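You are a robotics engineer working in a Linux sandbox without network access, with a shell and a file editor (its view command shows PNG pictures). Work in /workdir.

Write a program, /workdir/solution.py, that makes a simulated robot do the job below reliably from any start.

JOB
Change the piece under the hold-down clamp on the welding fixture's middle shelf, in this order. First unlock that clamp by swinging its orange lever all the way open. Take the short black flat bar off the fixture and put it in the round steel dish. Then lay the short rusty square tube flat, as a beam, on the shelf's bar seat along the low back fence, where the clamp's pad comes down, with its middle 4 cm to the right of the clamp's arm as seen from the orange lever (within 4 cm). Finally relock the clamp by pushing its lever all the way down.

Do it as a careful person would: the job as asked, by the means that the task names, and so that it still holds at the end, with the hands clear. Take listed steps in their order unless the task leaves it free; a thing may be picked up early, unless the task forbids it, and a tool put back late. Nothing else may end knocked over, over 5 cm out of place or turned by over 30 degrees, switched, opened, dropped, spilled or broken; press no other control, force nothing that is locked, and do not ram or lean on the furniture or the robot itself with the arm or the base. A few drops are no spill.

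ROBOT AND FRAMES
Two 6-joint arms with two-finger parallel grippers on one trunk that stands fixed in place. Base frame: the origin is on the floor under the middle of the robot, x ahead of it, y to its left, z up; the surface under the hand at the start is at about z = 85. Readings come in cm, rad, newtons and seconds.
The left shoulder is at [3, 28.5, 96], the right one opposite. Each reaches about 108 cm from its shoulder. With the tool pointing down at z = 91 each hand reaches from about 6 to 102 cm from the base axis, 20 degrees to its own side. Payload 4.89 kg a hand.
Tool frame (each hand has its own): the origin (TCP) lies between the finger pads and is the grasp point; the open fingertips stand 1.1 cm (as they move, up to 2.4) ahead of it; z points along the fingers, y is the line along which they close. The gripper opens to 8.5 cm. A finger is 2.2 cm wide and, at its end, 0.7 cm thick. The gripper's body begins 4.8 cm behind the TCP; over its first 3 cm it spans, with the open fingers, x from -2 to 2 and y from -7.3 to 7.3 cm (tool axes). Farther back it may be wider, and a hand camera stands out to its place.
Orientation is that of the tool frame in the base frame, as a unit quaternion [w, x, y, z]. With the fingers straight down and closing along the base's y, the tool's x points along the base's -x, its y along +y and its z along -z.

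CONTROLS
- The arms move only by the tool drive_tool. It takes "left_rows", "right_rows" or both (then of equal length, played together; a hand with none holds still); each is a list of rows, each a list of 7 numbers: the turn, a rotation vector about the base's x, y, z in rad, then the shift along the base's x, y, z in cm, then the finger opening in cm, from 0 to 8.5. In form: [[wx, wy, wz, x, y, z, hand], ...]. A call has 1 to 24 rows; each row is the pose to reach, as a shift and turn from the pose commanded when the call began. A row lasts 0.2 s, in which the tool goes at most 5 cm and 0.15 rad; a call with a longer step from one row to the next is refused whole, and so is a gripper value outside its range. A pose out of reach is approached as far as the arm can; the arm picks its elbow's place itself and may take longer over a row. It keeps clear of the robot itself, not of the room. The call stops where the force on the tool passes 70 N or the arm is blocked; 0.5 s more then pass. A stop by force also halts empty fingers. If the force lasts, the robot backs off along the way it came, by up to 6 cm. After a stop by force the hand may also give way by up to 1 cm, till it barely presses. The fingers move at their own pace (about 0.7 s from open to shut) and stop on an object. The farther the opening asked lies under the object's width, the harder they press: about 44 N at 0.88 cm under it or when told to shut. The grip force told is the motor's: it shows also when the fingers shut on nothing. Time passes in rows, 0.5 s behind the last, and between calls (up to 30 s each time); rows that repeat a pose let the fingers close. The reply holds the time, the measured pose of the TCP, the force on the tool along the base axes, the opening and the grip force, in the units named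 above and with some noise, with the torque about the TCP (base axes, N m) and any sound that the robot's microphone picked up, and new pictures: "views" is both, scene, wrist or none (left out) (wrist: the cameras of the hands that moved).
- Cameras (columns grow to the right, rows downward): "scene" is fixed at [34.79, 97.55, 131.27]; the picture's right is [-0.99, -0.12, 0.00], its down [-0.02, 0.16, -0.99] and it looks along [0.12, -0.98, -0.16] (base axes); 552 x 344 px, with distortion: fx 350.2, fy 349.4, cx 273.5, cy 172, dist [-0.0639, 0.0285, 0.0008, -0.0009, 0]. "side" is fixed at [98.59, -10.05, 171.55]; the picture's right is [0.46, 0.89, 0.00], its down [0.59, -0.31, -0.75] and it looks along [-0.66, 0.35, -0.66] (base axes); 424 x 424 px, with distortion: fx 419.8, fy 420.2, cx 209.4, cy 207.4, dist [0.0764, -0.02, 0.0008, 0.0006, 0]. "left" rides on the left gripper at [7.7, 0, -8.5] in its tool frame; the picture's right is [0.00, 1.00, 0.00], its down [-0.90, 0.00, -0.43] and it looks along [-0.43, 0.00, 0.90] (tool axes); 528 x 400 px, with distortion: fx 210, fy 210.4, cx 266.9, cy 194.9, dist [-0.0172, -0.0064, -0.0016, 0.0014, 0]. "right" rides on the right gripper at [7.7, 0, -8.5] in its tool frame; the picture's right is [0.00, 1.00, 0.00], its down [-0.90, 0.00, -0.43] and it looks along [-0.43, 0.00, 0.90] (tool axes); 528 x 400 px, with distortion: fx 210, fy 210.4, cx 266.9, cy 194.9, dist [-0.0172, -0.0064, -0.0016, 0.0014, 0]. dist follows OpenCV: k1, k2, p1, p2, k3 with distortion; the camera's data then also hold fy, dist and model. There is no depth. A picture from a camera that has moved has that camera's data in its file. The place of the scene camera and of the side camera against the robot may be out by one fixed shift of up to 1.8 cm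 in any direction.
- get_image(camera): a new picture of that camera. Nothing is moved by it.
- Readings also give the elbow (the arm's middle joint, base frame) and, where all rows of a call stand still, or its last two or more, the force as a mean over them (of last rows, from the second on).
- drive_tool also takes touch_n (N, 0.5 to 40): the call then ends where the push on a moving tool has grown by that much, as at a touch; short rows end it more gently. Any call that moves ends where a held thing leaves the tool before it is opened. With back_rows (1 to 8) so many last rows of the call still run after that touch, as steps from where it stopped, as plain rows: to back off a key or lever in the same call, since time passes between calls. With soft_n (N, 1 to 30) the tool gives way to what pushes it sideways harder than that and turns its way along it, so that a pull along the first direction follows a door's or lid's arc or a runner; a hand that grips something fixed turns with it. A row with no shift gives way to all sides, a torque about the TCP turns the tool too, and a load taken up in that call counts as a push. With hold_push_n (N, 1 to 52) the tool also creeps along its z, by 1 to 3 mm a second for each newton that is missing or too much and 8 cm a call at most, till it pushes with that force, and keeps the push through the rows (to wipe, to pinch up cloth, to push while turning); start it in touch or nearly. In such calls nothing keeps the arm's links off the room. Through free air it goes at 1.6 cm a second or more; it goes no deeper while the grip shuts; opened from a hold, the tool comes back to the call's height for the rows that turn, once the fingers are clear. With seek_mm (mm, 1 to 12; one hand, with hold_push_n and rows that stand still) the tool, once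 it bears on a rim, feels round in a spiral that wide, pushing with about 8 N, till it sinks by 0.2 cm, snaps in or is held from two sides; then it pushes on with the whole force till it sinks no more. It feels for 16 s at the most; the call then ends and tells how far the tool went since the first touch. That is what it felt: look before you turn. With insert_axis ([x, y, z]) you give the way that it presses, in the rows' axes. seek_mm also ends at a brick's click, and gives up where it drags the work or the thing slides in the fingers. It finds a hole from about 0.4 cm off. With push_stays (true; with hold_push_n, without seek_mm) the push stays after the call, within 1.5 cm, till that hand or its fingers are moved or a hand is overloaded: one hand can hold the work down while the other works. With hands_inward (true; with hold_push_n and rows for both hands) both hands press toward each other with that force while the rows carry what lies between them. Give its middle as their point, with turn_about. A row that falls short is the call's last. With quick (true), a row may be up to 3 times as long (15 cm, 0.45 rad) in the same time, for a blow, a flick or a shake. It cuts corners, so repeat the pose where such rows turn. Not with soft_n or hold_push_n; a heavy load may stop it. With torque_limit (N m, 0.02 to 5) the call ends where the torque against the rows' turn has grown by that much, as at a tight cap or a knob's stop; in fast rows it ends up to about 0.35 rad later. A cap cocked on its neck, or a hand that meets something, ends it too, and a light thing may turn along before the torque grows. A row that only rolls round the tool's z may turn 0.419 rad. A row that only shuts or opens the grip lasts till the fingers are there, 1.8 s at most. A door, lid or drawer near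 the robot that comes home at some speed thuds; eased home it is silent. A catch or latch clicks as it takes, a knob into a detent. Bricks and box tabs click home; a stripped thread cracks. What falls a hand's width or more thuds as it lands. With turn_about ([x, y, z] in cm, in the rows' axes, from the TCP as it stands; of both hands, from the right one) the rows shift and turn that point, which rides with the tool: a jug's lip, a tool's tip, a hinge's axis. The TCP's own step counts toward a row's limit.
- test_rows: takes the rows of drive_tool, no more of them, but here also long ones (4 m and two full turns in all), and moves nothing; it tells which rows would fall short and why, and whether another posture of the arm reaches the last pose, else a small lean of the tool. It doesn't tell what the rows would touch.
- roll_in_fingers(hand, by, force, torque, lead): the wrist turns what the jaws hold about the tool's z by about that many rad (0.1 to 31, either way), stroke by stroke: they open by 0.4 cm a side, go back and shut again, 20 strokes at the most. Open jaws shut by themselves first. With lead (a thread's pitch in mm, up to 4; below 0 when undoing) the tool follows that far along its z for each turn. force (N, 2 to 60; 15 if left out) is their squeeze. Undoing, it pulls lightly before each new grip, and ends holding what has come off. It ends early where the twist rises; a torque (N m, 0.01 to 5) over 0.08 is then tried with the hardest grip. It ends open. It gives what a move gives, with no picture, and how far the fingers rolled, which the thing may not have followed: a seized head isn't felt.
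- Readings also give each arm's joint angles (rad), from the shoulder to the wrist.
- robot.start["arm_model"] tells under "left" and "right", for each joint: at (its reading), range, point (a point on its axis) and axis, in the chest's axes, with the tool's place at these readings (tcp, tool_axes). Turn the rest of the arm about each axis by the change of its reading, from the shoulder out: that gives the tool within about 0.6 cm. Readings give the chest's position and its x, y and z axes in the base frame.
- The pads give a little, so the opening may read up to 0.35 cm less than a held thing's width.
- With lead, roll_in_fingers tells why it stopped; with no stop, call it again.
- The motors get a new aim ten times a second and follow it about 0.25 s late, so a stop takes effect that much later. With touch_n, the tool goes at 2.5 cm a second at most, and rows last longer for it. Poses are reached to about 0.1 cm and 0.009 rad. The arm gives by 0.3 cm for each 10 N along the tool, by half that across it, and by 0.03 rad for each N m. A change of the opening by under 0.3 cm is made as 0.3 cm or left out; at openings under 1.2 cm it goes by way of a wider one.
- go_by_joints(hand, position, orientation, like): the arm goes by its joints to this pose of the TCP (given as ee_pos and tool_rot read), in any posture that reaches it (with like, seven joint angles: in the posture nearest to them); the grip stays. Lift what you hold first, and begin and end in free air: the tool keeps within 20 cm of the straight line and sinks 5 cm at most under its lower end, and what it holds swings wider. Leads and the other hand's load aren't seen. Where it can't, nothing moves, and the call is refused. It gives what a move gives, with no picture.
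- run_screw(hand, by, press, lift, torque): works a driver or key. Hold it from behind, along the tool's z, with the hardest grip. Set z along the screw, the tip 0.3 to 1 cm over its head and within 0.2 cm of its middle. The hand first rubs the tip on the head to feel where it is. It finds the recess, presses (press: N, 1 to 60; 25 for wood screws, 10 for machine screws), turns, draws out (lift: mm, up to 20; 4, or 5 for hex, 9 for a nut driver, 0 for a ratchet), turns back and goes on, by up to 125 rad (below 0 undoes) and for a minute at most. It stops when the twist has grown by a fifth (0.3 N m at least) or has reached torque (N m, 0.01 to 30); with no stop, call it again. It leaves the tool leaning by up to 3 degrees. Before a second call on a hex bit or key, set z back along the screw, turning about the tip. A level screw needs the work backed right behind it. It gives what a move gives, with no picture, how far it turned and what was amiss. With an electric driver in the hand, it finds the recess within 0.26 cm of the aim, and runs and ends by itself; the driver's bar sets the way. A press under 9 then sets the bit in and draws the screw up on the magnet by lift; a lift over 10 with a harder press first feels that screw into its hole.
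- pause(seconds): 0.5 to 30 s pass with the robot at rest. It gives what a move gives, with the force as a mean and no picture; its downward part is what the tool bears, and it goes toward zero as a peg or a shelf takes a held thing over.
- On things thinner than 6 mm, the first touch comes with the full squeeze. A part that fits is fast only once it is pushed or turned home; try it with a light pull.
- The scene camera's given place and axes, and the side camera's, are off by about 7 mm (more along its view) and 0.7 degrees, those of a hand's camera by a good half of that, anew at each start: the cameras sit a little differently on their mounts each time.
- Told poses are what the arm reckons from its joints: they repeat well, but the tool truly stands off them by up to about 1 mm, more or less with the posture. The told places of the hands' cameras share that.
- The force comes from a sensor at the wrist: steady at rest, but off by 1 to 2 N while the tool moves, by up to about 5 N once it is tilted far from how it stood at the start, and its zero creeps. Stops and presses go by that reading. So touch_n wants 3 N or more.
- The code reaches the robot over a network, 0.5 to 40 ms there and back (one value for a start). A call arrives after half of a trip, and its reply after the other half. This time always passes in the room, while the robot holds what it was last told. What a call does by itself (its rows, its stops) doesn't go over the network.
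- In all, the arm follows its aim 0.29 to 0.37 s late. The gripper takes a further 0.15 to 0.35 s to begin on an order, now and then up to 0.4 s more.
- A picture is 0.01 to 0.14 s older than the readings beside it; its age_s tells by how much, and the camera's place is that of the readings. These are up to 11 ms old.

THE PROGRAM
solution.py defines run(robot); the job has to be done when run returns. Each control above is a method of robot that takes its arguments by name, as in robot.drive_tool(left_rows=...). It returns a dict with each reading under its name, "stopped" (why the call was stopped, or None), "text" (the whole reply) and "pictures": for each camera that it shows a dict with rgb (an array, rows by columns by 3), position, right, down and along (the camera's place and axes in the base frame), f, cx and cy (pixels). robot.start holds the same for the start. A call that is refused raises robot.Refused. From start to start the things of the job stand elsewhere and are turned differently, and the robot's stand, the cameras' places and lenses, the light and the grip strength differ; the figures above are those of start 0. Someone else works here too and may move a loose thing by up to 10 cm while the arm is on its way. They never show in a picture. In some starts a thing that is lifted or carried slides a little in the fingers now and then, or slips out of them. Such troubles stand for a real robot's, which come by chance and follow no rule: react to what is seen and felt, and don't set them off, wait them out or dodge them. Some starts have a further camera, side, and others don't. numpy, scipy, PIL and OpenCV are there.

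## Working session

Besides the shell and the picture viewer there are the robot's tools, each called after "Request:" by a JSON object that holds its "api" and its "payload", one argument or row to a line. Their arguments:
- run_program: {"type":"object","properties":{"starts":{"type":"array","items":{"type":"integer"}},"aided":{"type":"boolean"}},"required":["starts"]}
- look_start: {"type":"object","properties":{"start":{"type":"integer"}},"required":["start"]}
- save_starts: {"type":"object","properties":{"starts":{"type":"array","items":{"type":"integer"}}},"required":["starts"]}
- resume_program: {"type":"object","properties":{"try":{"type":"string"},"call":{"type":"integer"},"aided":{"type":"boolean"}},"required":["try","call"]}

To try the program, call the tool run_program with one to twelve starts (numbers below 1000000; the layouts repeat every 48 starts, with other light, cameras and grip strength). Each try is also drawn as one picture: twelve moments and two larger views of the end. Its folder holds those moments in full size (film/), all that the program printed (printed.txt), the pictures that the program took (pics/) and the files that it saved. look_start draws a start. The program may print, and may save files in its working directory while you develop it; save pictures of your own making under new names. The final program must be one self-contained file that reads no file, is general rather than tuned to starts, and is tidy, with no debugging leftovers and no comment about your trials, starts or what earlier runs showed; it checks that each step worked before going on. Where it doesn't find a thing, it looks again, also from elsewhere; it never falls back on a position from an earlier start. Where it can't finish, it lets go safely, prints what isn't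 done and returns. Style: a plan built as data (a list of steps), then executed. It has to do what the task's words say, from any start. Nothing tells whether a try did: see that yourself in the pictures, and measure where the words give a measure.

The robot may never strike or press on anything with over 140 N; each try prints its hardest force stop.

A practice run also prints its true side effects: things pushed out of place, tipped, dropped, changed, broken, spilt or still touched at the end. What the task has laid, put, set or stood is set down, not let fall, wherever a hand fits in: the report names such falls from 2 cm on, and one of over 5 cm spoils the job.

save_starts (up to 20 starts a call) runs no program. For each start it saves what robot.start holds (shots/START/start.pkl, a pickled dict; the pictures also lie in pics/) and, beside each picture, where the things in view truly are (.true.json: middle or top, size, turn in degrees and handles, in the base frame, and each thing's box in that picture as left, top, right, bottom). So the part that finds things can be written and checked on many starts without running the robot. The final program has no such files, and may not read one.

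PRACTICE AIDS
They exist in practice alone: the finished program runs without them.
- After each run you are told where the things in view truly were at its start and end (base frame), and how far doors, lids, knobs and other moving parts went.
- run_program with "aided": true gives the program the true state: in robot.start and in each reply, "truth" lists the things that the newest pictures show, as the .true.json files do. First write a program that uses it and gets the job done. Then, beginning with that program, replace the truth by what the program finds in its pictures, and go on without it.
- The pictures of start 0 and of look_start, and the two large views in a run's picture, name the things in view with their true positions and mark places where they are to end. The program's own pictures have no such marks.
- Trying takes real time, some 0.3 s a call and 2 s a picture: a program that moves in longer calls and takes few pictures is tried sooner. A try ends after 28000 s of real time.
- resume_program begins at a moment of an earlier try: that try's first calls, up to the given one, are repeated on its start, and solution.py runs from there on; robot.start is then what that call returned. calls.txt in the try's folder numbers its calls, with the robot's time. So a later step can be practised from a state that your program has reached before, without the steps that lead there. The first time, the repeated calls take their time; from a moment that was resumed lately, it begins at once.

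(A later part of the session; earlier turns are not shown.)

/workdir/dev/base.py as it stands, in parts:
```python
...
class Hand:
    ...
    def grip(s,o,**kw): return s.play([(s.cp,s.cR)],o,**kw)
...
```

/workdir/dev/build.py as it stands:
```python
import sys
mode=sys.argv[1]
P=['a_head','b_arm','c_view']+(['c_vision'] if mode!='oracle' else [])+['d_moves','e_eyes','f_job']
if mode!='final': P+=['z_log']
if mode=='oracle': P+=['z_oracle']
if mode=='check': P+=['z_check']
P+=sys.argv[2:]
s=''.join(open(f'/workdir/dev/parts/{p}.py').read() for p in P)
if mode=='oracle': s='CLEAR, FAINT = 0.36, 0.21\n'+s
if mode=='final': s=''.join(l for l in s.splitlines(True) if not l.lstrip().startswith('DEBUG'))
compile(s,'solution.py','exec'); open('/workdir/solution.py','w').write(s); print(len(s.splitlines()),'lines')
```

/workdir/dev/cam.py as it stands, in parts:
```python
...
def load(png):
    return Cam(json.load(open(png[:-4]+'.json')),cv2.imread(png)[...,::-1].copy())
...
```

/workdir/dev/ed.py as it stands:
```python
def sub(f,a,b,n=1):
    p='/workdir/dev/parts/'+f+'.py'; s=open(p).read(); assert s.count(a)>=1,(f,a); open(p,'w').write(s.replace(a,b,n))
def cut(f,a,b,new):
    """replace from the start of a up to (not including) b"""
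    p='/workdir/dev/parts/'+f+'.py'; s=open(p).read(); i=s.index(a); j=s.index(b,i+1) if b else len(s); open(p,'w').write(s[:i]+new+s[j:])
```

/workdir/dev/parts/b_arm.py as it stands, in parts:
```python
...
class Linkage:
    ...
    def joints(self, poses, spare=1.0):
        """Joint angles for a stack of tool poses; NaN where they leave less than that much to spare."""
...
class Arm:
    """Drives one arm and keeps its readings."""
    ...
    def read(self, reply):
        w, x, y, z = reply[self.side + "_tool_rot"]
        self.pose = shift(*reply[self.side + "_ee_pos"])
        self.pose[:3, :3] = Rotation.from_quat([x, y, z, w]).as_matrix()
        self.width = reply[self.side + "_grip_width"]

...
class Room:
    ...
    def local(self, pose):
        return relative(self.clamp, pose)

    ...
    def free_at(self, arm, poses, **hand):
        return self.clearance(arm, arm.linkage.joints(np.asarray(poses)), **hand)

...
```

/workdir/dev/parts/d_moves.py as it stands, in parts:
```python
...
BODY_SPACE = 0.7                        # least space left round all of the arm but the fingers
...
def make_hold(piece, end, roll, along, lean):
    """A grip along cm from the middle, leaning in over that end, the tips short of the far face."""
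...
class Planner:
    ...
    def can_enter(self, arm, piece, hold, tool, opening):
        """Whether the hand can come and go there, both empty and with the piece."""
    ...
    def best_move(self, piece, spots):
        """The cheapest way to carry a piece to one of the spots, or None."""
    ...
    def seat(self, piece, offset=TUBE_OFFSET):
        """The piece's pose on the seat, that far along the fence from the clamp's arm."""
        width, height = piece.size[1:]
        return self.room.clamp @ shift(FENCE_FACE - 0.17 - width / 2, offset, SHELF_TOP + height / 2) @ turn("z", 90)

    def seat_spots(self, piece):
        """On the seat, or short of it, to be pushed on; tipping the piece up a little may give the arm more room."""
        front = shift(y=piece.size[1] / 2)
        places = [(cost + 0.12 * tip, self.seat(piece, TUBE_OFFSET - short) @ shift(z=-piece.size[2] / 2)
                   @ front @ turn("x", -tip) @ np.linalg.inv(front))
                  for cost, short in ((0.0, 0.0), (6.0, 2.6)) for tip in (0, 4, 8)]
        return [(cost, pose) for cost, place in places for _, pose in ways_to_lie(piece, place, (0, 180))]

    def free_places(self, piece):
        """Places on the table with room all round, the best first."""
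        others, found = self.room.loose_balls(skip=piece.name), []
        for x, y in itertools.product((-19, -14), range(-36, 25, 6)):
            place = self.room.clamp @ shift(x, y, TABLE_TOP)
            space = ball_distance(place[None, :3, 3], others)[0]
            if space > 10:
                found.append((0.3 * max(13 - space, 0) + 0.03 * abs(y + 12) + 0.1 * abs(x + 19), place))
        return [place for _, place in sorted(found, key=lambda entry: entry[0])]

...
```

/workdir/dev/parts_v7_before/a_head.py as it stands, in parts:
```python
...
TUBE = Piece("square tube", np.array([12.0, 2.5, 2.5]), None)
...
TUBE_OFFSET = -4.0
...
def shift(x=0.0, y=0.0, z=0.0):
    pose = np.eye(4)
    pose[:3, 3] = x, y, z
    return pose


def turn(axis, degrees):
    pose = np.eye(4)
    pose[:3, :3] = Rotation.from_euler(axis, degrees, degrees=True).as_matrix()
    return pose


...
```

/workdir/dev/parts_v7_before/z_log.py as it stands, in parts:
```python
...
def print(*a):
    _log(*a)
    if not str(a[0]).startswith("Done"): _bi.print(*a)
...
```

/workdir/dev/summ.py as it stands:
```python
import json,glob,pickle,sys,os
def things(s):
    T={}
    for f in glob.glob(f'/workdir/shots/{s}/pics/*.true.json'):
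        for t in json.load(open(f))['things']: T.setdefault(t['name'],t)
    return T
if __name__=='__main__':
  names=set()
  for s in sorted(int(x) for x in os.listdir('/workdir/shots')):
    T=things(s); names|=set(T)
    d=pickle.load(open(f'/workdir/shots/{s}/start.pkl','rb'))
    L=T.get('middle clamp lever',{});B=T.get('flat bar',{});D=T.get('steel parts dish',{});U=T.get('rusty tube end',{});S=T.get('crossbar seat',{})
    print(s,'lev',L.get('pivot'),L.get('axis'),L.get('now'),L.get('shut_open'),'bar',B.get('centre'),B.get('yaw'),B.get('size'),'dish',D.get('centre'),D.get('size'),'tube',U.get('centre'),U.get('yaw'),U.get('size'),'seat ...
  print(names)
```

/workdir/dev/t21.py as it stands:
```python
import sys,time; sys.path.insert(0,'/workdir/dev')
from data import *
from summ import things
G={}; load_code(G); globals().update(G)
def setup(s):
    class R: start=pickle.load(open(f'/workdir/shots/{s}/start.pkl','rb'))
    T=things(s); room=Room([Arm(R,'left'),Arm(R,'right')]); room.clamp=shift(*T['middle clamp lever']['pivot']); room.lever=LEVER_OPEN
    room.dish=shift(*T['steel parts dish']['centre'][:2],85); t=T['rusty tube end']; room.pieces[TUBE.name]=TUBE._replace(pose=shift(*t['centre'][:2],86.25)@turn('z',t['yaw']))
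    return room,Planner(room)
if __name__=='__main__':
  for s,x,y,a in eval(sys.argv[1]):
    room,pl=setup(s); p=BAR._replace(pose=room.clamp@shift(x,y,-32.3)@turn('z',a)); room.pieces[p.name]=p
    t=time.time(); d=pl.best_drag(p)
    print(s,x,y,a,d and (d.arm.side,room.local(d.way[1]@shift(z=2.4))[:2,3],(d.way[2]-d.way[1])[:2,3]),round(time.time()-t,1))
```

```bash
cd /workdir/dev; cat > t33.py <<'E'
import sys; sys.path.insert(0,'/workdir/dev')
from t21 import *
from multiprocessing import Pool
def case(a):
    s,dx,dy,yaw=a
    room,pl=setup(3)
    class R: start=pickle.load(open(f'/workdir/shots/{s}/start.pkl','rb'))
    room.arms[:]=[Arm(R,'left'),Arm(R,'right')]
    room.clamp=shift(dx,dy)@room.clamp@turn('z',yaw); p=room.pieces[TUBE.name]
    t=time.time(); m=pl.best_move(p,pl.seat_spots(p))
    return a,room.arms[0].linkage.base,m and (round(m.cost,1),m.arm.side,m.hold.grip[:3,3],m.hold.grip[:3,2],room.local(m.spot)[:3,3]),round(time.time()-t,1)
if __name__=='__main__':
    with Pool(2) as p:
        for r in p.imap(case,eval(sys.argv[1])): print(*r,flush=True)
E
export OMP_NUM_THREADS=1 OPENBLAS_NUM_THREADS=1; python t33.py "[(s,dx,0,0) for s in (1059,1011) for dx in (-.3,0,.15,.3,.6)]"
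```

```text
(1059, -0.3, 0, 0) [ 6.   41.99 95.99] (np.float64(13.9), 'left', array([ 5.  , -0.  ,  1.57]), array([-0.34,  0.  , -0.94]), array([10.39, -6.6 , -5.47])) 2.0
(1059, 0, 0, 0) [ 6.   41.99 95.99] (np.float64(13.9), 'left', array([ 5.  , -0.  ,  1.57]), array([-0.34,  0.  , -0.94]), array([10.39, -6.6 , -5.47])) 1.9
(1059, 0.15, 0, 0) [ 6.   41.99 95.99] (np.float64(13.9), 'left', array([ 5.  , -0.  ,  1.57]), array([-0.34,  0.  , -0.94]), array([10.39, -6.6 , -5.47])) 1.8
(1059, 0.3, 0, 0) [ 6.   41.99 95.99] None 1.8
(1059, 0.6, 0, 0) [ 6.   41.99 95.99] None 1.6
(1011, -0.3, 0, 0) [ 6.01 42.   95.98] (np.float64(13.9), 'left', array([ 5.  , -0.  ,  1.57]), array([-0.34,  0.  , -0.94]), array([10.39, -6.6 , -5.47])) 1.9
(1011, 0, 0, 0) [ 6.01 42.   95.98] (np.float64(13.9), 'left', array([ 5.  , -0.  ,  1.57]), array([-0.34,  0.  , -0.94]), array([10.39, -6.6 , -5.47])) 1.8
(1011, 0.15, 0, 0) [ 6.01 42.   95.98] (np.float64(13.9), 'left', array([ 5.  , -0.  ,  1.57]), array([-0.34,  0.  , -0.94]), array([10.39, -6.6 , -5.47])) 1.9
(1011, 0.3, 0, 0) [ 6.01 42.   95.98] None 1.8
(1011, 0.6, 0, 0) [ 6.01 42.   95.98] None 1.8
```

```bash
cd /workdir/dev; cat > t34.py <<'E'
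import sys; sys.path.insert(0,'/workdir/dev')
from t21 import *
s,dx=int(sys.argv[1]),float(sys.argv[2])
room,pl=setup(s); room.clamp=shift(dx)@room.clamp; p=room.pieces[TUBE.name]
for arm in room.arms:
  for short in (0,2.6):
    for tip in (0,8,16,25,35,55,70,80,90):
        front=shift(y=1.25); roll=0
        t=tip if tip<45 else tip-90
        piv=front if t>=0 else np.linalg.inv(front)
        spot=pl.seat(p,TUBE_OFFSET-short)@shift(z=-1.25)@piv@turn('x',-t)@np.linalg.inv(piv)@shift(z=1.25)@turn('x',-90*(tip>45))
        row=''
        for along in (4,5):
          for lean in (-20,-10,0,10,20,23,27,35):
            h=make_hold(p,0,0,along,lean); tool=spot@h.grip
            if np.isnan(arm.linkage.joints(tool[None])).any(): row+='   r '; continue
            b=room.free_at(arm,tool[None],opening=3.5,fingers=False,skip=p.name)[0]; f=min(room.free_at(arm,tool[None],opening=o,skip=p.name)[0] for o in (2.5,3.5))
            row+=f'{b:4.1f}'+('b' if b<BODY_SPACE else 'f' if f<.03 else '*' if pl.can_enter(arm,p,h,tool,3.5) else 'e')
          row+=' | '
        print(arm.side[0],short,f'{tip:2d}',row)
E
export OMP_NUM_THREADS=1 OPENBLAS_NUM_THREADS=1; python t34.py 3 0.4
```

```text
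l 0  0    r    r    r    r    r    r    r    r  |    r    r    r    r    r    r    r    r  | 
l 0  8    r    r    r    r    r    r    r    r  |    r    r    r    r    r    r    r    r  | 
l 0 16    r    r    r    r    r    r    r    r  |    r    r    r    r    r    r    r    r  | 
l 0 25    r    r    r    r    r    r    r    r  |    r    r    r    r    r    r    r    r  | 
l 0 35 -3.2b-2.0b-2.7b   r    r    r    r    r  | -3.6b-2.1b-3.2b   r    r    r    r    r  | 
l 0 55 -4.8b-1.4b-0.8b-2.9b-3.9b-4.1b-3.4b   r  | -4.4b-0.4b-1.5b-3.1b-3.9b-3.6b   r    r  | 
l 0 70 -4.1b-2.0b-2.0b-1.4b-1.9b-1.8b-2.1b   r  | -3.1b-2.0b-1.4b-1.1b-1.9b-1.8b-2.2b   r  | 
l 0 80 -3.0b-1.7b-1.8b-1.5b-1.8b-1.8b-1.8b   r  | -2.6b-1.7b-1.6b-0.7b-1.8b-1.8b-1.7b   r  | 
l 0 90 -2.7b-2.6b-2.6b-2.2b-0.7b-0.2b-0.1b   r  | -2.7b-2.6b-2.6b-1.4b-0.1b-0.0b   r    r  | 
l 2.6  0    r    r    r    r    r    r    r    r  |    r    r    r    r    r    r    r    r  | 
l 2.6  8    r    r    r    r    r    r    r    r  |    r    r    r    r    r    r    r    r  | 
l 2.6 16    r    r    r    r    r    r    r    r  |    r    r    r    r    r    r    r    r  | 
l 2.6 25    r    r    r    r    r    r    r    r  |    r    r    r    r    r    r    r    r  | 
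l 2.6 35 -3.6b-2.9b   r    r    r    r    r    r  | -2.9b-3.0b   r    r    r    r    r    r  | 
l 2.6 55 -3.3b 0.1b-2.5b-3.3b-3.1b   r    r    r  | -2.3b-0.7b-2.8b-3.5b   r    r    r    r  | 
l 2.6 70 -2.0b-0.9b-0.7b-1.4b-1.9b-1.9b-2.4b   r  | -1.1b 0.1b-0.9b-1.5b-2.0b-1.9b-2.5b   r  | 
l 2.6 80 -1.8b-1.1b-0.3b-0.9b-1.8b-1.8b-1.8b   r  | -1.2b-0.2b-0.4b-1.1b-1.8b-1.8b   r    r  | 
l 2.6 90 -2.7b-2.6b-1.6b-0.1b 0.4b 0.7e   r    r  | -2.7b-2.5b-0.7b 0.0b 1.1e   r    r    r  | 
r 0  0    r    r    r    r    r    r    r    r  |    r    r    r    r    r    r    r    r  | 
r 0  8    r    r    r    r    r    r    r    r  |    r    r    r    r    r    r    r    r  | 
r 0 16    r    r    r    r    r    r    r    r  |    r    r    r    r    r    r    r    r  | 
r 0 25    r    r    r    r    r    r    r    r  |    r    r    r    r    r    r    r    r  | 
r 0 35    r    r    r    r    r    r  3.6f 3.1f |    r    r    r    r    r  4.0f 4.1f 2.8f | 
r 0 55    r    r  0.5b 0.5b 0.8f 1.0f 1.2f 1.6f |    r    r  0.5b 0.9f 1.5f 1.7f 2.0f 2.5f | 
r 0 70    r -2.0b-2.0b-1.4b-0.3b 0.0b 0.4b 1.2f |    r -2.0b-1.4b-0.4b 0.7f 1.0f 1.4f 2.2f | 
r 0 80    r -1.7b-1.8b-1.5b-0.4b-0.1b 0.3b-0.2b |    r -1.7b-1.6b-0.5b 0.4b 0.4b 0.7b 0.1b | 
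r 0 90    r    r -2.6b-2.2b-1.7b-1.7b-1.2b-1.9b |    r    r -2.6b-1.4b-1.6b-1.3b-1.0b-1.5b | 
r 2.6  0    r    r    r    r    r    r    r    r  |    r    r    r    r    r    r    r    r  | 
r 2.6  8    r    r    r    r    r    r    r    r  |    r    r    r    r    r    r    r    r  | 
r 2.6 16    r    r    r    r    r    r    r    r  |    r    r    r    r    r    r    r    r  | 
r 2.6 25    r    r    r    r    r    r    r    r  |    r    r    r    r    r    r    r    r  | 
r 2.6 35    r    r    r    r  4.8e 4.3* 3.4* 2.5* |    r    r    r    r  4.6* 3.8* 3.1* 2.5* | 
r 2.6 55    r    r  1.2* 2.0* 2.8* 3.1* 3.4f 4.0f |    r    r  1.9* 2.8* 3.7* 4.0* 4.3* 5.0* | 
r 2.6 70    r -0.9b 0.2b 1.2* 2.3* 2.6* 3.0f 3.5f |    r  0.1b 1.2* 2.2* 3.3* 3.6* 4.0* 4.1* | 
r 2.6 80    r -1.1b-0.0b 0.9* 1.0* 1.4* 1.2f 0.9f |    r -0.2b 0.7b 1.1* 1.8* 1.7* 1.7* 1.5* | 
r 2.6 90    r -2.6b-1.6b-1.1b-0.7b-0.3b-0.5b-0.7b |    r -2.5b-1.4b-0.9b 0.1b-0.0b 0.0b 0.0b | 
```

```bash
cd /workdir/dev; python - <<'E'
from ed import *
cut('d_moves','    def seat_spots(self, piece):','    def free_places','''    def seat_spots(self, piece):
        """On the seat, or short of it, to be pushed on; tipping the piece a little may give the arm more room."""
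        spots = []
        for (cost, short), tip in itertools.product(((0.0, 0.0), (6.0, 2.6)), (-12, -8, 0, 4, 8)):
            bulge = piece.size[2] / 2 * (np.cos(np.radians(tip)) + abs(np.sin(np.radians(tip))) - 1)
            place = self.seat(piece, TUBE_OFFSET - short) @ shift(0, bulge, bulge) @ turn("x", -tip)
            spots += [(cost + 0.12 * abs(tip) + 2.0 * (tip < 0), place @ turn("z", yaw) @ turn("x", roll))
                      for yaw in (0, 180) for roll in (0, 90, 180, 270)]
        return spots

''')
E
grep -n "things(\|environ\|argv" mock.py | head -20; export OMP_NUM_THREADS=1 OPENBLAS_NUM_THREADS=1; python t33.py "[(1059,dx,0,0) for dx in (-.3,0,.15,.3,.6,1.0)]"; sed -n 1,60p mock.py | cut -c1-200
```

```text
6:SRC=''.join(open(f'/workdir/dev/{os.environ.get("PARTS","parts")}/{p}.py').read() for p in ['a_head','b_arm','c_view','d_moves','e_eyes','f_job','z_log','z_oracle'])
29:            m.start=pickle.load(open(f'/workdir/shots/{s}/start.pkl','rb')); T=things(s)
139:    kind=sys.argv[1]; seed=int(sys.argv[2]); S=[int(a) for a in sys.argv[3:]] or range(48)
(1059, -0.3, 0, 0) [ 6.   41.99 95.99] (np.float64(13.9), 'left', array([ 5.  , -0.  ,  1.57]), array([-0.34,  0.  , -0.94]), array([10.4 , -6.6 , -5.47])) 2.9
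(1059, 0, 0, 0) [ 6.   41.99 95.99] (np.float64(13.9), 'left', array([ 5.  , -0.  ,  1.57]), array([-0.34,  0.  , -0.94]), array([10.4 , -6.6 , -5.47])) 2.9
(1059, 0.15, 0, 0) [ 6.   41.99 95.99] (np.float64(13.9), 'left', array([ 5.  , -0.  ,  1.57]), array([-0.34,  0.  , -0.94]), array([10.4 , -6.6 , -5.47])) 2.8
(1059, 0.3, 0, 0) [ 6.   41.99 95.99] (np.float64(17.9), 'right', array([-5.  ,  0.  ,  1.34]), array([ 0.,  0., -1.]), array([10.25, -6.6 , -5.32])) 2.8
(1059, 0.6, 0, 0) [ 6.   41.99 95.99] (np.float64(17.9), 'right', array([-5.  ,  0.  ,  1.34]), array([ 0.,  0., -1.]), array([10.25, -6.6 , -5.32])) 2.5
(1059, 1.0, 0, 0) [ 6.   41.99 95.99] (np.float64(17.9), 'right', array([-5.  ,  0.  ,  1.34]), array([ 0.,  0., -1.]), array([10.25, -6.6 , -5.32])) 2.7
"""Kinematic stand-in for the robot: tests planning and routing offline."""
import pickle,sys,time,os,io,contextlib,subprocess
import numpy as np
sys.path.insert(0,'/workdir/dev')
from summ import things
SRC=''.join(open(f'/workdir/dev/{os.environ.get("PARTS","parts")}/{p}.py').read() for p in ['a_head','b_arm','c_view','d_moves','e_eyes','f_job','z_log','z_oracle'])
SRC='CLEAR, FAINT = 0.36, 0.21\n'+SRC.replace('_pk.dump(','(lambda *a:0)(').replace('open(f"view_{_N[0]:03d}.pkl", "wb")','0').replace('"log.txt"','_LOGF')
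import itertools
def _edges(b):
    b=np.reshape(b,(3,2)); out=[]
    for ax in range(3):
        for c in itertools.product(*np.delete(b,ax,0)):
            t=np.arange(b[ax,0],b[ax,1]+.2,.4).clip(*b[ax]); out.append(np.insert(np.tile(c,(len(t),1)),ax,t,axis=1))
    return np.vstack(out)
EDG=np.vstack([_edges(b) for b in ((-3.3,22,-32.6,-20.4,-15.4,-14.7),(-5.55,15,-8.15,6.6,-7.6,-6.8),(-3.6,22,20.9,33.1,-15.4,-14.7))])
def housing(L,a,piv):
    sw,sh,el=a[:3]; out=np.array([np.cos(sw),-np.sin(sw),0]); up=np.array([0,0,1.]); inw=np.cross(out,up)*L.sign
    end=L.base+(L.upper*(np.sin(sh)*out+np.cos(sh)*up)+L.fore*(np.sin(sh+el)*out+np.cos(sh+el)*up))*L.sign-piv
    d=EDG-end; ax=d@inw; rad=np.linalg.norm(d-ax[:,None]*inw,axis=1); q=np.stack([rad-6.05,np.abs(ax+.3)-5],1)
    e=np.linalg.norm(np.maximum(q,0),axis=1)+np.minimum(q.max(1),0); i=e.argmin(); return round(e[i],2),EDG[i].round(1).tolist(),round(ax[i],1),round(rad[i],1)
def trial(s,seed=None,kind=None):
    G={'_LOGF':f'/tmp/mock_{s}_{seed}.txt'}
    if os.path.exists(G['_LOGF']): os.remove(G['_LOGF'])
    exec(compile(SRC,'mocksrc','exec'),G); globals().update({k:G[k] for k in 'shift turn apply relative heading gap corners resting BAR TUBE Rotation Linkage box_distance piece_balls ball_distance'.sp
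    rng=np.random.default_rng([s,seed or 0])
    class M:
        class Refused(Exception): pass
        def __init__(m):
            m.start=pickle.load(open(f'/workdir/shots/{s}/start.pkl','rb')); T=things(s)
            m.C=shift(*T['middle clamp lever']['pivot']); m.lever=0.; m.dish=np.array(T['steel parts dish']['centre'],float); t=T['rusty tube end']
            m.P={'flat bar':BAR._replace(pose=m.C@shift(9.1,-3.8,-6.2)@turn('z',90)),'rusty tube end':TUBE._replace(pose=shift(*t['centre'][:2],86.25)@turn('z',t['yaw']))}
            m.pose={};m.w={};m.held={};m.clock=0;m.ev=[];m.L={k:Linkage(m.start,k) for k in('left','right')}
            for k in m.L:
                w,x,y,z=m.start[k+'_tool_rot']; p=shift(*m.start[k+'_ee_pos']); p[:3,:3]=Rotation.from_quat([x,y,z,w]).as_matrix(); m.pose[k]=p; m.w[k]=8.5; m.held[k]=None
            m.todo=kind; m.slip_at=rng.uniform(0,1)
        def loc(m,p): return relative(m.C,p)
        def support(m,p):
            l=m.loc(p.pose)[:3,3]
            if l[2]>-9 and -5.5<l[0]<15 and -8.4<l[1]<6.2: return 112.3
            if np.hypot(*(p.pose[:2,3]-m.dish[:2]))<2: return 86.8
            return 86.2 if 1<l[0]<20 and -44<l[1]<48 else 85.
        def settle(m,n):
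            p=m.P[n]; q=p._replace(pose=shift(*p.pose[:3,3])@turn('z',heading(p.pose))); m.P[n]=q._replace(pose=resting(q,q.pose,m.support(q)))
        def scatter(m,n):
            q=m.P[n]
            for _ in range(200):
                m.P[n]=q._replace(pose=shift(*rng.normal(0,2.5,2))@shift(*q.pose[:3,3])@turn('z',heading(q.pose)+rng.normal(0,35))); m.settle(n)
                b=piece_balls(m.P[n]); l=apply(np.linalg.inv(m.C),b[:,:3])
                if (box_distance(l,G['FIXTURE_BOXES'][2:]+G['OPEN_CLAMP_BOXES'])>b[:,3]*.75).all() and l[:,0].mean()>-28 and (np.hypot(*(b[:,:2]-m.dish[:2]).T).min()>8.3 or b[0,2]>100): return
        def free(m,p,n):
            l=apply(np.linalg.inv(m.C),corners(p))
            if m.loc(p.pose)[2,3]>-9: return l[:,0].min()>3.4 and l[:,0].max()<11.85 and -7<l[:,1].mean()<5
            b=piece_balls(p)
            return l[:,0].max()<-0.5 and l[:,0].min()>-29 and np.hypot(*(b[:,:2]-m.dish[:2]).T).min()>9.2 and all(ball_distance(b[:,:3],piece_balls(o)).min()>2 for k,o in m.P.items() if k!=n)
        def nudge(m,what):
            for _ in range(300):
                a=rng.uniform(0,7); d=shift(*rng.uniform(3,10)*np.array([np.cos(a),np.sin(a)]))
                if what=='dish':
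                    c=m.dish+d[:3,3]; l=c-m.C[:3,3]
                    if -23<l[0]<-7.7 and l[1]>-50 and np.hypot(*(piece_balls(m.P['rusty tube end'])[:,:2]-c[:2]).T).min()>9.2: m.dish=c; m.ev.append(f'dish->{np.round(l[:2])}'); return
```

```bash
cd /workdir/dev; sed -i 's/(-12, -8, 0, 4, 8)/(-8, 0, 4, 8)/' parts/d_moves.py; python - <<'E'
s=open('mock.py').read()
s=s.replace("T=things(s)\n","T=things(s); off=np.array(eval(os.environ.get('OFF','0,0'))+(0,))\n            for t in T.values():\n                for k in ('pivot','centre'):\n                    if k in t: t[k]=(t[k]+off).tolist()\n",1)
open('mock.py','w').write(s)
E
export OMP_NUM_THREADS=1 OPENBLAS_NUM_THREADS=1; python t33.py "[(1059,dx,0,0) for dx in (.15,.3,.6,1.0)]"; cat > offs.sh <<'E'
export OMP_NUM_THREADS=1 OPENBLAS_NUM_THREADS=1
for o in "$@"; do OFF=$o python /workdir/dev/mock.py none 1 > /tmp/m_off_$o.txt 2>&1; echo "== $o: $(grep -c ^ok /tmp/m_off_$o.txt)"; grep -v ^ok /tmp/m_off_$o.txt | cut -c1-250; awk '{for(i=1;i<=NF;i++) if($i=="calls" && $(i+1)>135) printf "%s:%s ",$2,$(i+1)}' /tmp/m_off_$o.txt; echo; done
E
cd ..; (sh dev/offs.sh 0.6,0.5 0.6,-0.5 -0.6,0.5 -0.6,-0.5 > /tmp/offs.txt 2>&1; cat /tmp/offs.txt)
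```

```text
(1059, 0.15, 0, 0) [ 6.   41.99 95.99] (np.float64(13.9), 'left', array([ 5.  , -0.  ,  1.57]), array([-0.34,  0.  , -0.94]), array([10.4 , -6.6 , -5.47])) 2.7
(1059, 0.3, 0, 0) [ 6.   41.99 95.99] (np.float64(18.3), 'right', array([-5.  ,  0.  ,  1.49]), array([ 0.17,  0.  , -0.98]), array([10.32, -6.6 , -5.39])) 2.6
(1059, 0.6, 0, 0) [ 6.   41.99 95.99] (np.float64(18.3), 'right', array([-5.  ,  0.  ,  1.49]), array([ 0.17,  0.  , -0.98]), array([10.32, -6.6 , -5.39])) 2.3
(1059, 1.0, 0, 0) [ 6.   41.99 95.99] (np.float64(18.0), 'right', array([-4.5 ,  0.  ,  1.49]), array([ 0.17,  0.  , -0.98]), array([10.32, -6.6 , -5.39])) 2.3
Still running in the background as job /tmp/bash_jobs.1000/163ce888c30e (pid 11397).
```

```bash
sleep 200; cat /tmp/offs.txt
```

```text
== 0.6,0.5: 48
13:143 
== 0.6,-0.5: 48
6:136 13:142 22:138 40:157 
== -0.6,0.5: 48

== -0.6,-0.5: 48
```

```bash
cd /workdir; cp -r dev/parts dev/parts_v8; python dev/build.py check
```

```text
1908 lines
```

Request:
{"api": "run_program", "payload": {
  "starts": [1059],
  "aided": true
}}

```text
start 1059: the program ran to its end; ended at 372 s after 135 calls; force stops 0; side effects: none; picture: runs/041_start1059/film.png
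truly, at the start (base frame, cm): middle clamp lever middle [77.8, 13.8, 116.8], turned to -0.0 degrees (shut 0.0, open 58.0); flat bar middle [94.0, 10.0, 112.9], turned -90.0 degrees; steel parts dish middle [65.4, -9.2, 87.1], turned 141.0 degrees; rusty tube end middle [70.4, 14.7, 86.3], turned 80.0 degrees; crossbar seat top [95.4, 15.1, 112.3], turned -90.0 degrees
truly, at the end (base frame, cm): middle clamp lever middle [77.8, 13.8, 116.8], turned to -0.0 degrees (shut 0.0, open 58.0); flat bar middle [64.6, -9.4, 87.4], turned 117.0 degrees; steel parts dish middle [65.3, -9.1, 87.1], turned 140.0 degrees; rusty tube end middle [95.0, 9.9, 113.6], turned 90.0 degrees; crossbar seat top [95.4, 15.1, 112.3], turned -90.0 degrees
truly, parts that move: middle clamp lever turns from 0 (shut) to 58 (open) degrees: -0 at the start, -0 to 57.9 on the way, -0 at the end; middle clamp bar turns from -1 (shut) to 82 (open) degrees: -0 at the start, -0 to 79.6 on the way, 0 at the end; right clamp bar turns from -1 (shut) to 82 (open) degrees: 0 at the start, 0 to 0 on the way, -0 at the end; right push clamp plunger slides from -1 (shut) to 14 (open) mm: 0 at the start, 0 to 0 on the way, 0 at the end; right push clamp lever turns from 0 (shut) to 98 (open) degrees: 0 at the start, 0 to 0 on the way, 0 at the end; right clamp lever turns from 0 (shut) to 58 (open) degrees: -0 at the start, -0 to -0 on the way, 0 at the end; left clamp bar turns from -1 (shut) to 82 (open) degrees: 0 at the start, 0 to 0 on the way, -0 at the end; left push clamp lever turns from 0 (shut) to 98 (open) degrees: 98 at the start, 98 to 98 on the way, 98 at the end
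clock 371.7 calls 135 cpu 40.8
```

```bash
cd /workdir; grep -v route runs/041_start1059/log.txt | cut -c1-200 | awk '/V clamp|V spot/{print} /Done: put the flat/{p=1} /Done: lay the tube/{p=0} p' | grep -v "look \["; grep -h "V clamp" runs/0[234]*/log.txt | sed 's/.*array(\[//; s/\]).*//' | tr -d ' ' | awk -F, '{printf "%.2f/%.2f ", $1,$2}'
```

```text
  V spot [0.39 0.23 0.  ]
  V clamp (array([ 0.11, -0.08,  0.  ]), np.float64(0.17)) [0.69 0.53]
Done: put the flat bar in the dish.
    travel [67] left at [-18.77   0.9  -15.67] err [-0.04  0.05  0.02] F [ 0.   0.  -0.8] w 8.49 z [ 0.26  0.01 -0.97] clk 181.7
  V piece  square tube (array([-14.78,   0.83, -32.85]), 80) err [-0.22  0.13 -0.05 -0.44] [0.41 0.23] true (array([-14.61,   1.02, -32.8 ]), 80.0, 0)
    LIFT square tube [-14.78   0.83 -32.85] right grip [-4.5   0.    1.49] z [ 0.17  0.   -0.98] spot [10.32 -6.6  -5.39]
    travel [69] left at [-51.86  34.35  14.88] err [ 0.05 -0.08 -0.02] F [ 0.  -0.5 -0.9] w 8.49 z [-0.   -0.01 -1.  ] clk 190.1
    travel [71] right at [-15.67  -3.99 -22.42] err [ 0.02  0.07 -0.02] F [ 0.1 -0.1  0. ] w 4.71 z [ 0.03  0.17 -0.99] clk 197.7
  V piece  square tube (array([-14.45,   0.94, -32.85]), 80) err [-0.05 -0.17 -0.05  0.46] [0.47 0.31] true (array([-14.61,   1.02, -32.8 ]), 80.0, 0)
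    feel False [74] right at [-15.29  -3.92 -28.71] err [-0.01  0.04 -0.01] F [0.03 0.05 0.16] w 4.71
    feel False [75] right at [-15.23  -3.49 -31.36] err [-0.03  0.   -0.  ] F [ 0.45 -0.48  0.14] w 4.71
    fingers 0.0 [77] right at [-15.23  -3.5  -31.34] err [-0.03 -0.01  0.02] F [ 0.09 -0.66  0.55] w 2.55 ff 43.0
    feel False [79] right at [-15.24  -3.51 -28.72] err [-0.04 -0.02 -0.06] F [-0.35 -0.4  -1.96] w 2.55
    feel False [80] right at [-15.23  -3.53 -22.36] err [-0.03 -0.04 -0.  ] F [ 0.   -0.39 -1.51] w 2.55
    travel [85] right at [  2.36 -15.6   -2.73] err [ 0.02  0.   -0.05] F [ 1.9  1.1 -1.8] w 2.55 z [ 0.98  0.17 -0.13] clk 227.8
  V held  square tube moved [-0.07  0.   -0.33] 4.4 err [-0.01  0.02 -0.35] [0.29 0.22]
    feel False [87] right at [  2.41 -15.43  -2.66] err [0.07 0.08 0.02] F [ 2.17  1.91 -2.5 ] w 2.55
    feel False [88] right at [  8.09 -11.92  -3.19] err [-0.05  0.1  -0.01] F [-0.48  1.95 -2.23] w 2.55
    feel False [89] right at [  8.14 -10.9   -4.69] err [-0.1   0.12 -0.01] F [-0.89  0.83 -1.3 ] w 2.53
      [90] stop: stopped in row 8 (right hand): touch [] F [0.4, 1.6, -0.4] at [  8.17 -10.95  -5.16]
    feel True [90] right at [  8.17 -10.95  -5.16] err [0. 0. 0.] F [ 0.4  1.6 -0.4] w 2.53
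      [92] stop: stopped in row 10 (right hand): touch [] F [-0.3, 2.0, -1.7] at [  8.72 -10.91  -5.05]
    feel True [92] right at [  8.72 -10.91  -5.05] err [0. 0. 0.] F [-0.3  2.  -1.7] w 2.53
    fingers 3.5 [95] right at [  8.71 -10.91  -5.08] err [0. 0. 0.] F [ 2.12  1.53 -0.8 ] w 3.47 ff 0.1
    feel False [96] right at [  3.16 -13.94  -5.21] err [ 0.03 -0.03 -0.06] F [ 2.27  2.09 -0.81] w 3.47
    travel [98] right at [-52.29 -61.61  14.93] err [-0.1  -0.04  0.03] F [0.8 0.8 0.1] w 3.47 z [ 0.01  0.   -1.  ] clk 259.7
    travel [100] left at [-4.45 -7.62  9.22] err [-0.05  0.01  0.01] F [ 0.1  2.2 -1.8] w 8.49 z [ 0.71 -0.   -0.71] clk 268.2
  V piece  square tube (array([10.1 , -6.59, -5.55]), 91) err [-0.04 -0.14 -0.05  1.57] [0.55 0.37] true (array([ 9.97, -6.55, -5.5 ]), 89.0, 90)
    PUSH square tube [10.1  -6.59 -5.55] 2.89 ('right', 'z', array([ 0.7 ,  0.13, -0.71]), 'x', array([ 0.18, -0.98,  0.  ]))
    travel [103] left at [-51.91  34.47  14.9 ] err [0.   0.04 0.  ] F [ 0.5 -0.6 -1.8] w 8.49 z [ 0.01  0.   -1.  ] clk 276.8
    travel [105] right at [  4.38 -16.84   0.57] err [ 0.03 -0.   -0.  ] F [ 1.5  1.6 -0.1] w 0.0 z [ 0.7   0.13 -0.7 ] clk 284.4
    feel False [106] right at [  8.56 -16.06  -3.67] err [ 0.04  0.01 -0.  ] F [1.16 1.17 0.04] w 0.0
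    feel False [107] right at [  8.56 -11.18  -3.68] err [ 0.08 -0.   -0.01] F [ 1.78  0.59 -0.14] w 0.0
    feel False [108] right at [  8.56 -12.35  -3.68] err [-0.01  0.03  0.  ] F [ 1.54  0.87 -0.06] w 0.0
    feel False [109] right at [  4.47 -13.16   0.59] err [ 0.07 -0.01  0.03] F [ 1.57  1.22 -0.15] w 0.0
    travel [111] right at [-52.23 -61.52  14.89] err [-0.04  0.05 -0.01] F [ 0.8  0.1 -0.2] w 0.0 z [ 0. -0. -1.] clk 306.3
    travel [113] left at [-2.26 -8.39  1.57] err [-0.01 -0.03 -0.02] F [-0.7  2.7 -1.9] w 8.49 z [ 0.81  0.34 -0.47] clk 314.7
  V piece  square tube (array([10.18, -3.62, -5.55]), 92) err [ 0.24 -0.2  -0.05  1.63] [0.57 0.4 ] true (array([ 9.98, -3.85, -5.5 ]), 90.0, 90)
-0.00/0.07 -0.10/0.07 0.06/0.14 0.08/-0.01 0.10/0.05 0.05/0.03 0.05/0.04 0.24/0.14 0.09/-0.07 0.11/0.05 -0.02/-0.03 0.03/0.08 0.04/0.09 0.03/0.14 -0.02/0.02 0.09/-0.06 0.06/0.15 0.08/0.13 -0.01/0.02 0.02/0.22 -0.00/0.11 0.07/0.10 0.10/-0.01 -0.04/0.19 -0.02/0.10 -0.06/0.15 0.16/0.25 0.07/0.11 0.10/0.16 -0.01/-0.06 -0.08/0.13 -0.05/-0.03 -0.01/0.08 0.16/-0.09 0.21/0.23 0.05/-0.04 0.09/0.02 0.11/-0.08 
```

```bash
cd /workdir; df -h /workdir | tail -1; cat dev/parts/z_log.py | head -30; python dev/build.py log
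```

```text
/dev/vda        252G  4.6G   77G   6% /


# ================= DEV LOGGING
import pickle as _pk, time as _tm
np.set_printoptions(precision=2, suppress=True, linewidth=200)
import builtins as _bi
def _log(*a):
    with open("log.txt", "a") as f: _bi.print(*a, file=f)
def print(*a):
    _log(*a)
    if not str(a[0]).startswith("Done"): _bi.print(*a)
_T = {}; _VIEWS = []; _ROOM = []; _N = [0]
_NAMES = {"flat bar": "flat bar", "square tube": "rusty tube end"}
class _Spy:
    def __init__(s, robot): s._r = robot; s.last = {}
    def __getattr__(s, k):
        v = getattr(s._r, k)
        if k not in ("drive_tool", "get_image", "pause"): return v
        def f(**kw):
            r = v(**kw); _N[0] += 1; s.reply = r
            if k == "get_image":
                s.last = {t["name"]: t for t in r.get("truth", [])}; _T.update(s.last)
            else:
                side = "left" if "left_rows" in kw else "right"; s.clock = r["clock"]
                snd = [l for l in r["text"].splitlines() if "sound" in l.lower() or "heard" in l.lower()]
                if r["stopped"] or snd: _log(f"      [{_N[0]}] stop:", (r["stopped"] or "").split(";")[0].replace("the force on the tool changed by as much as was asked", "touch"), snd, "F", r[side + "_ft_force"], "at", _loc(shift(*r[side + "_ee_pos"])))
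            return r
        return f
def _loc(p): return _ROOM[0].local(p)[:3, 3] if _ROOM[0].clamp is not None else p[:3, 3]
def _wrap(cls, name, after):
1875 lines
```

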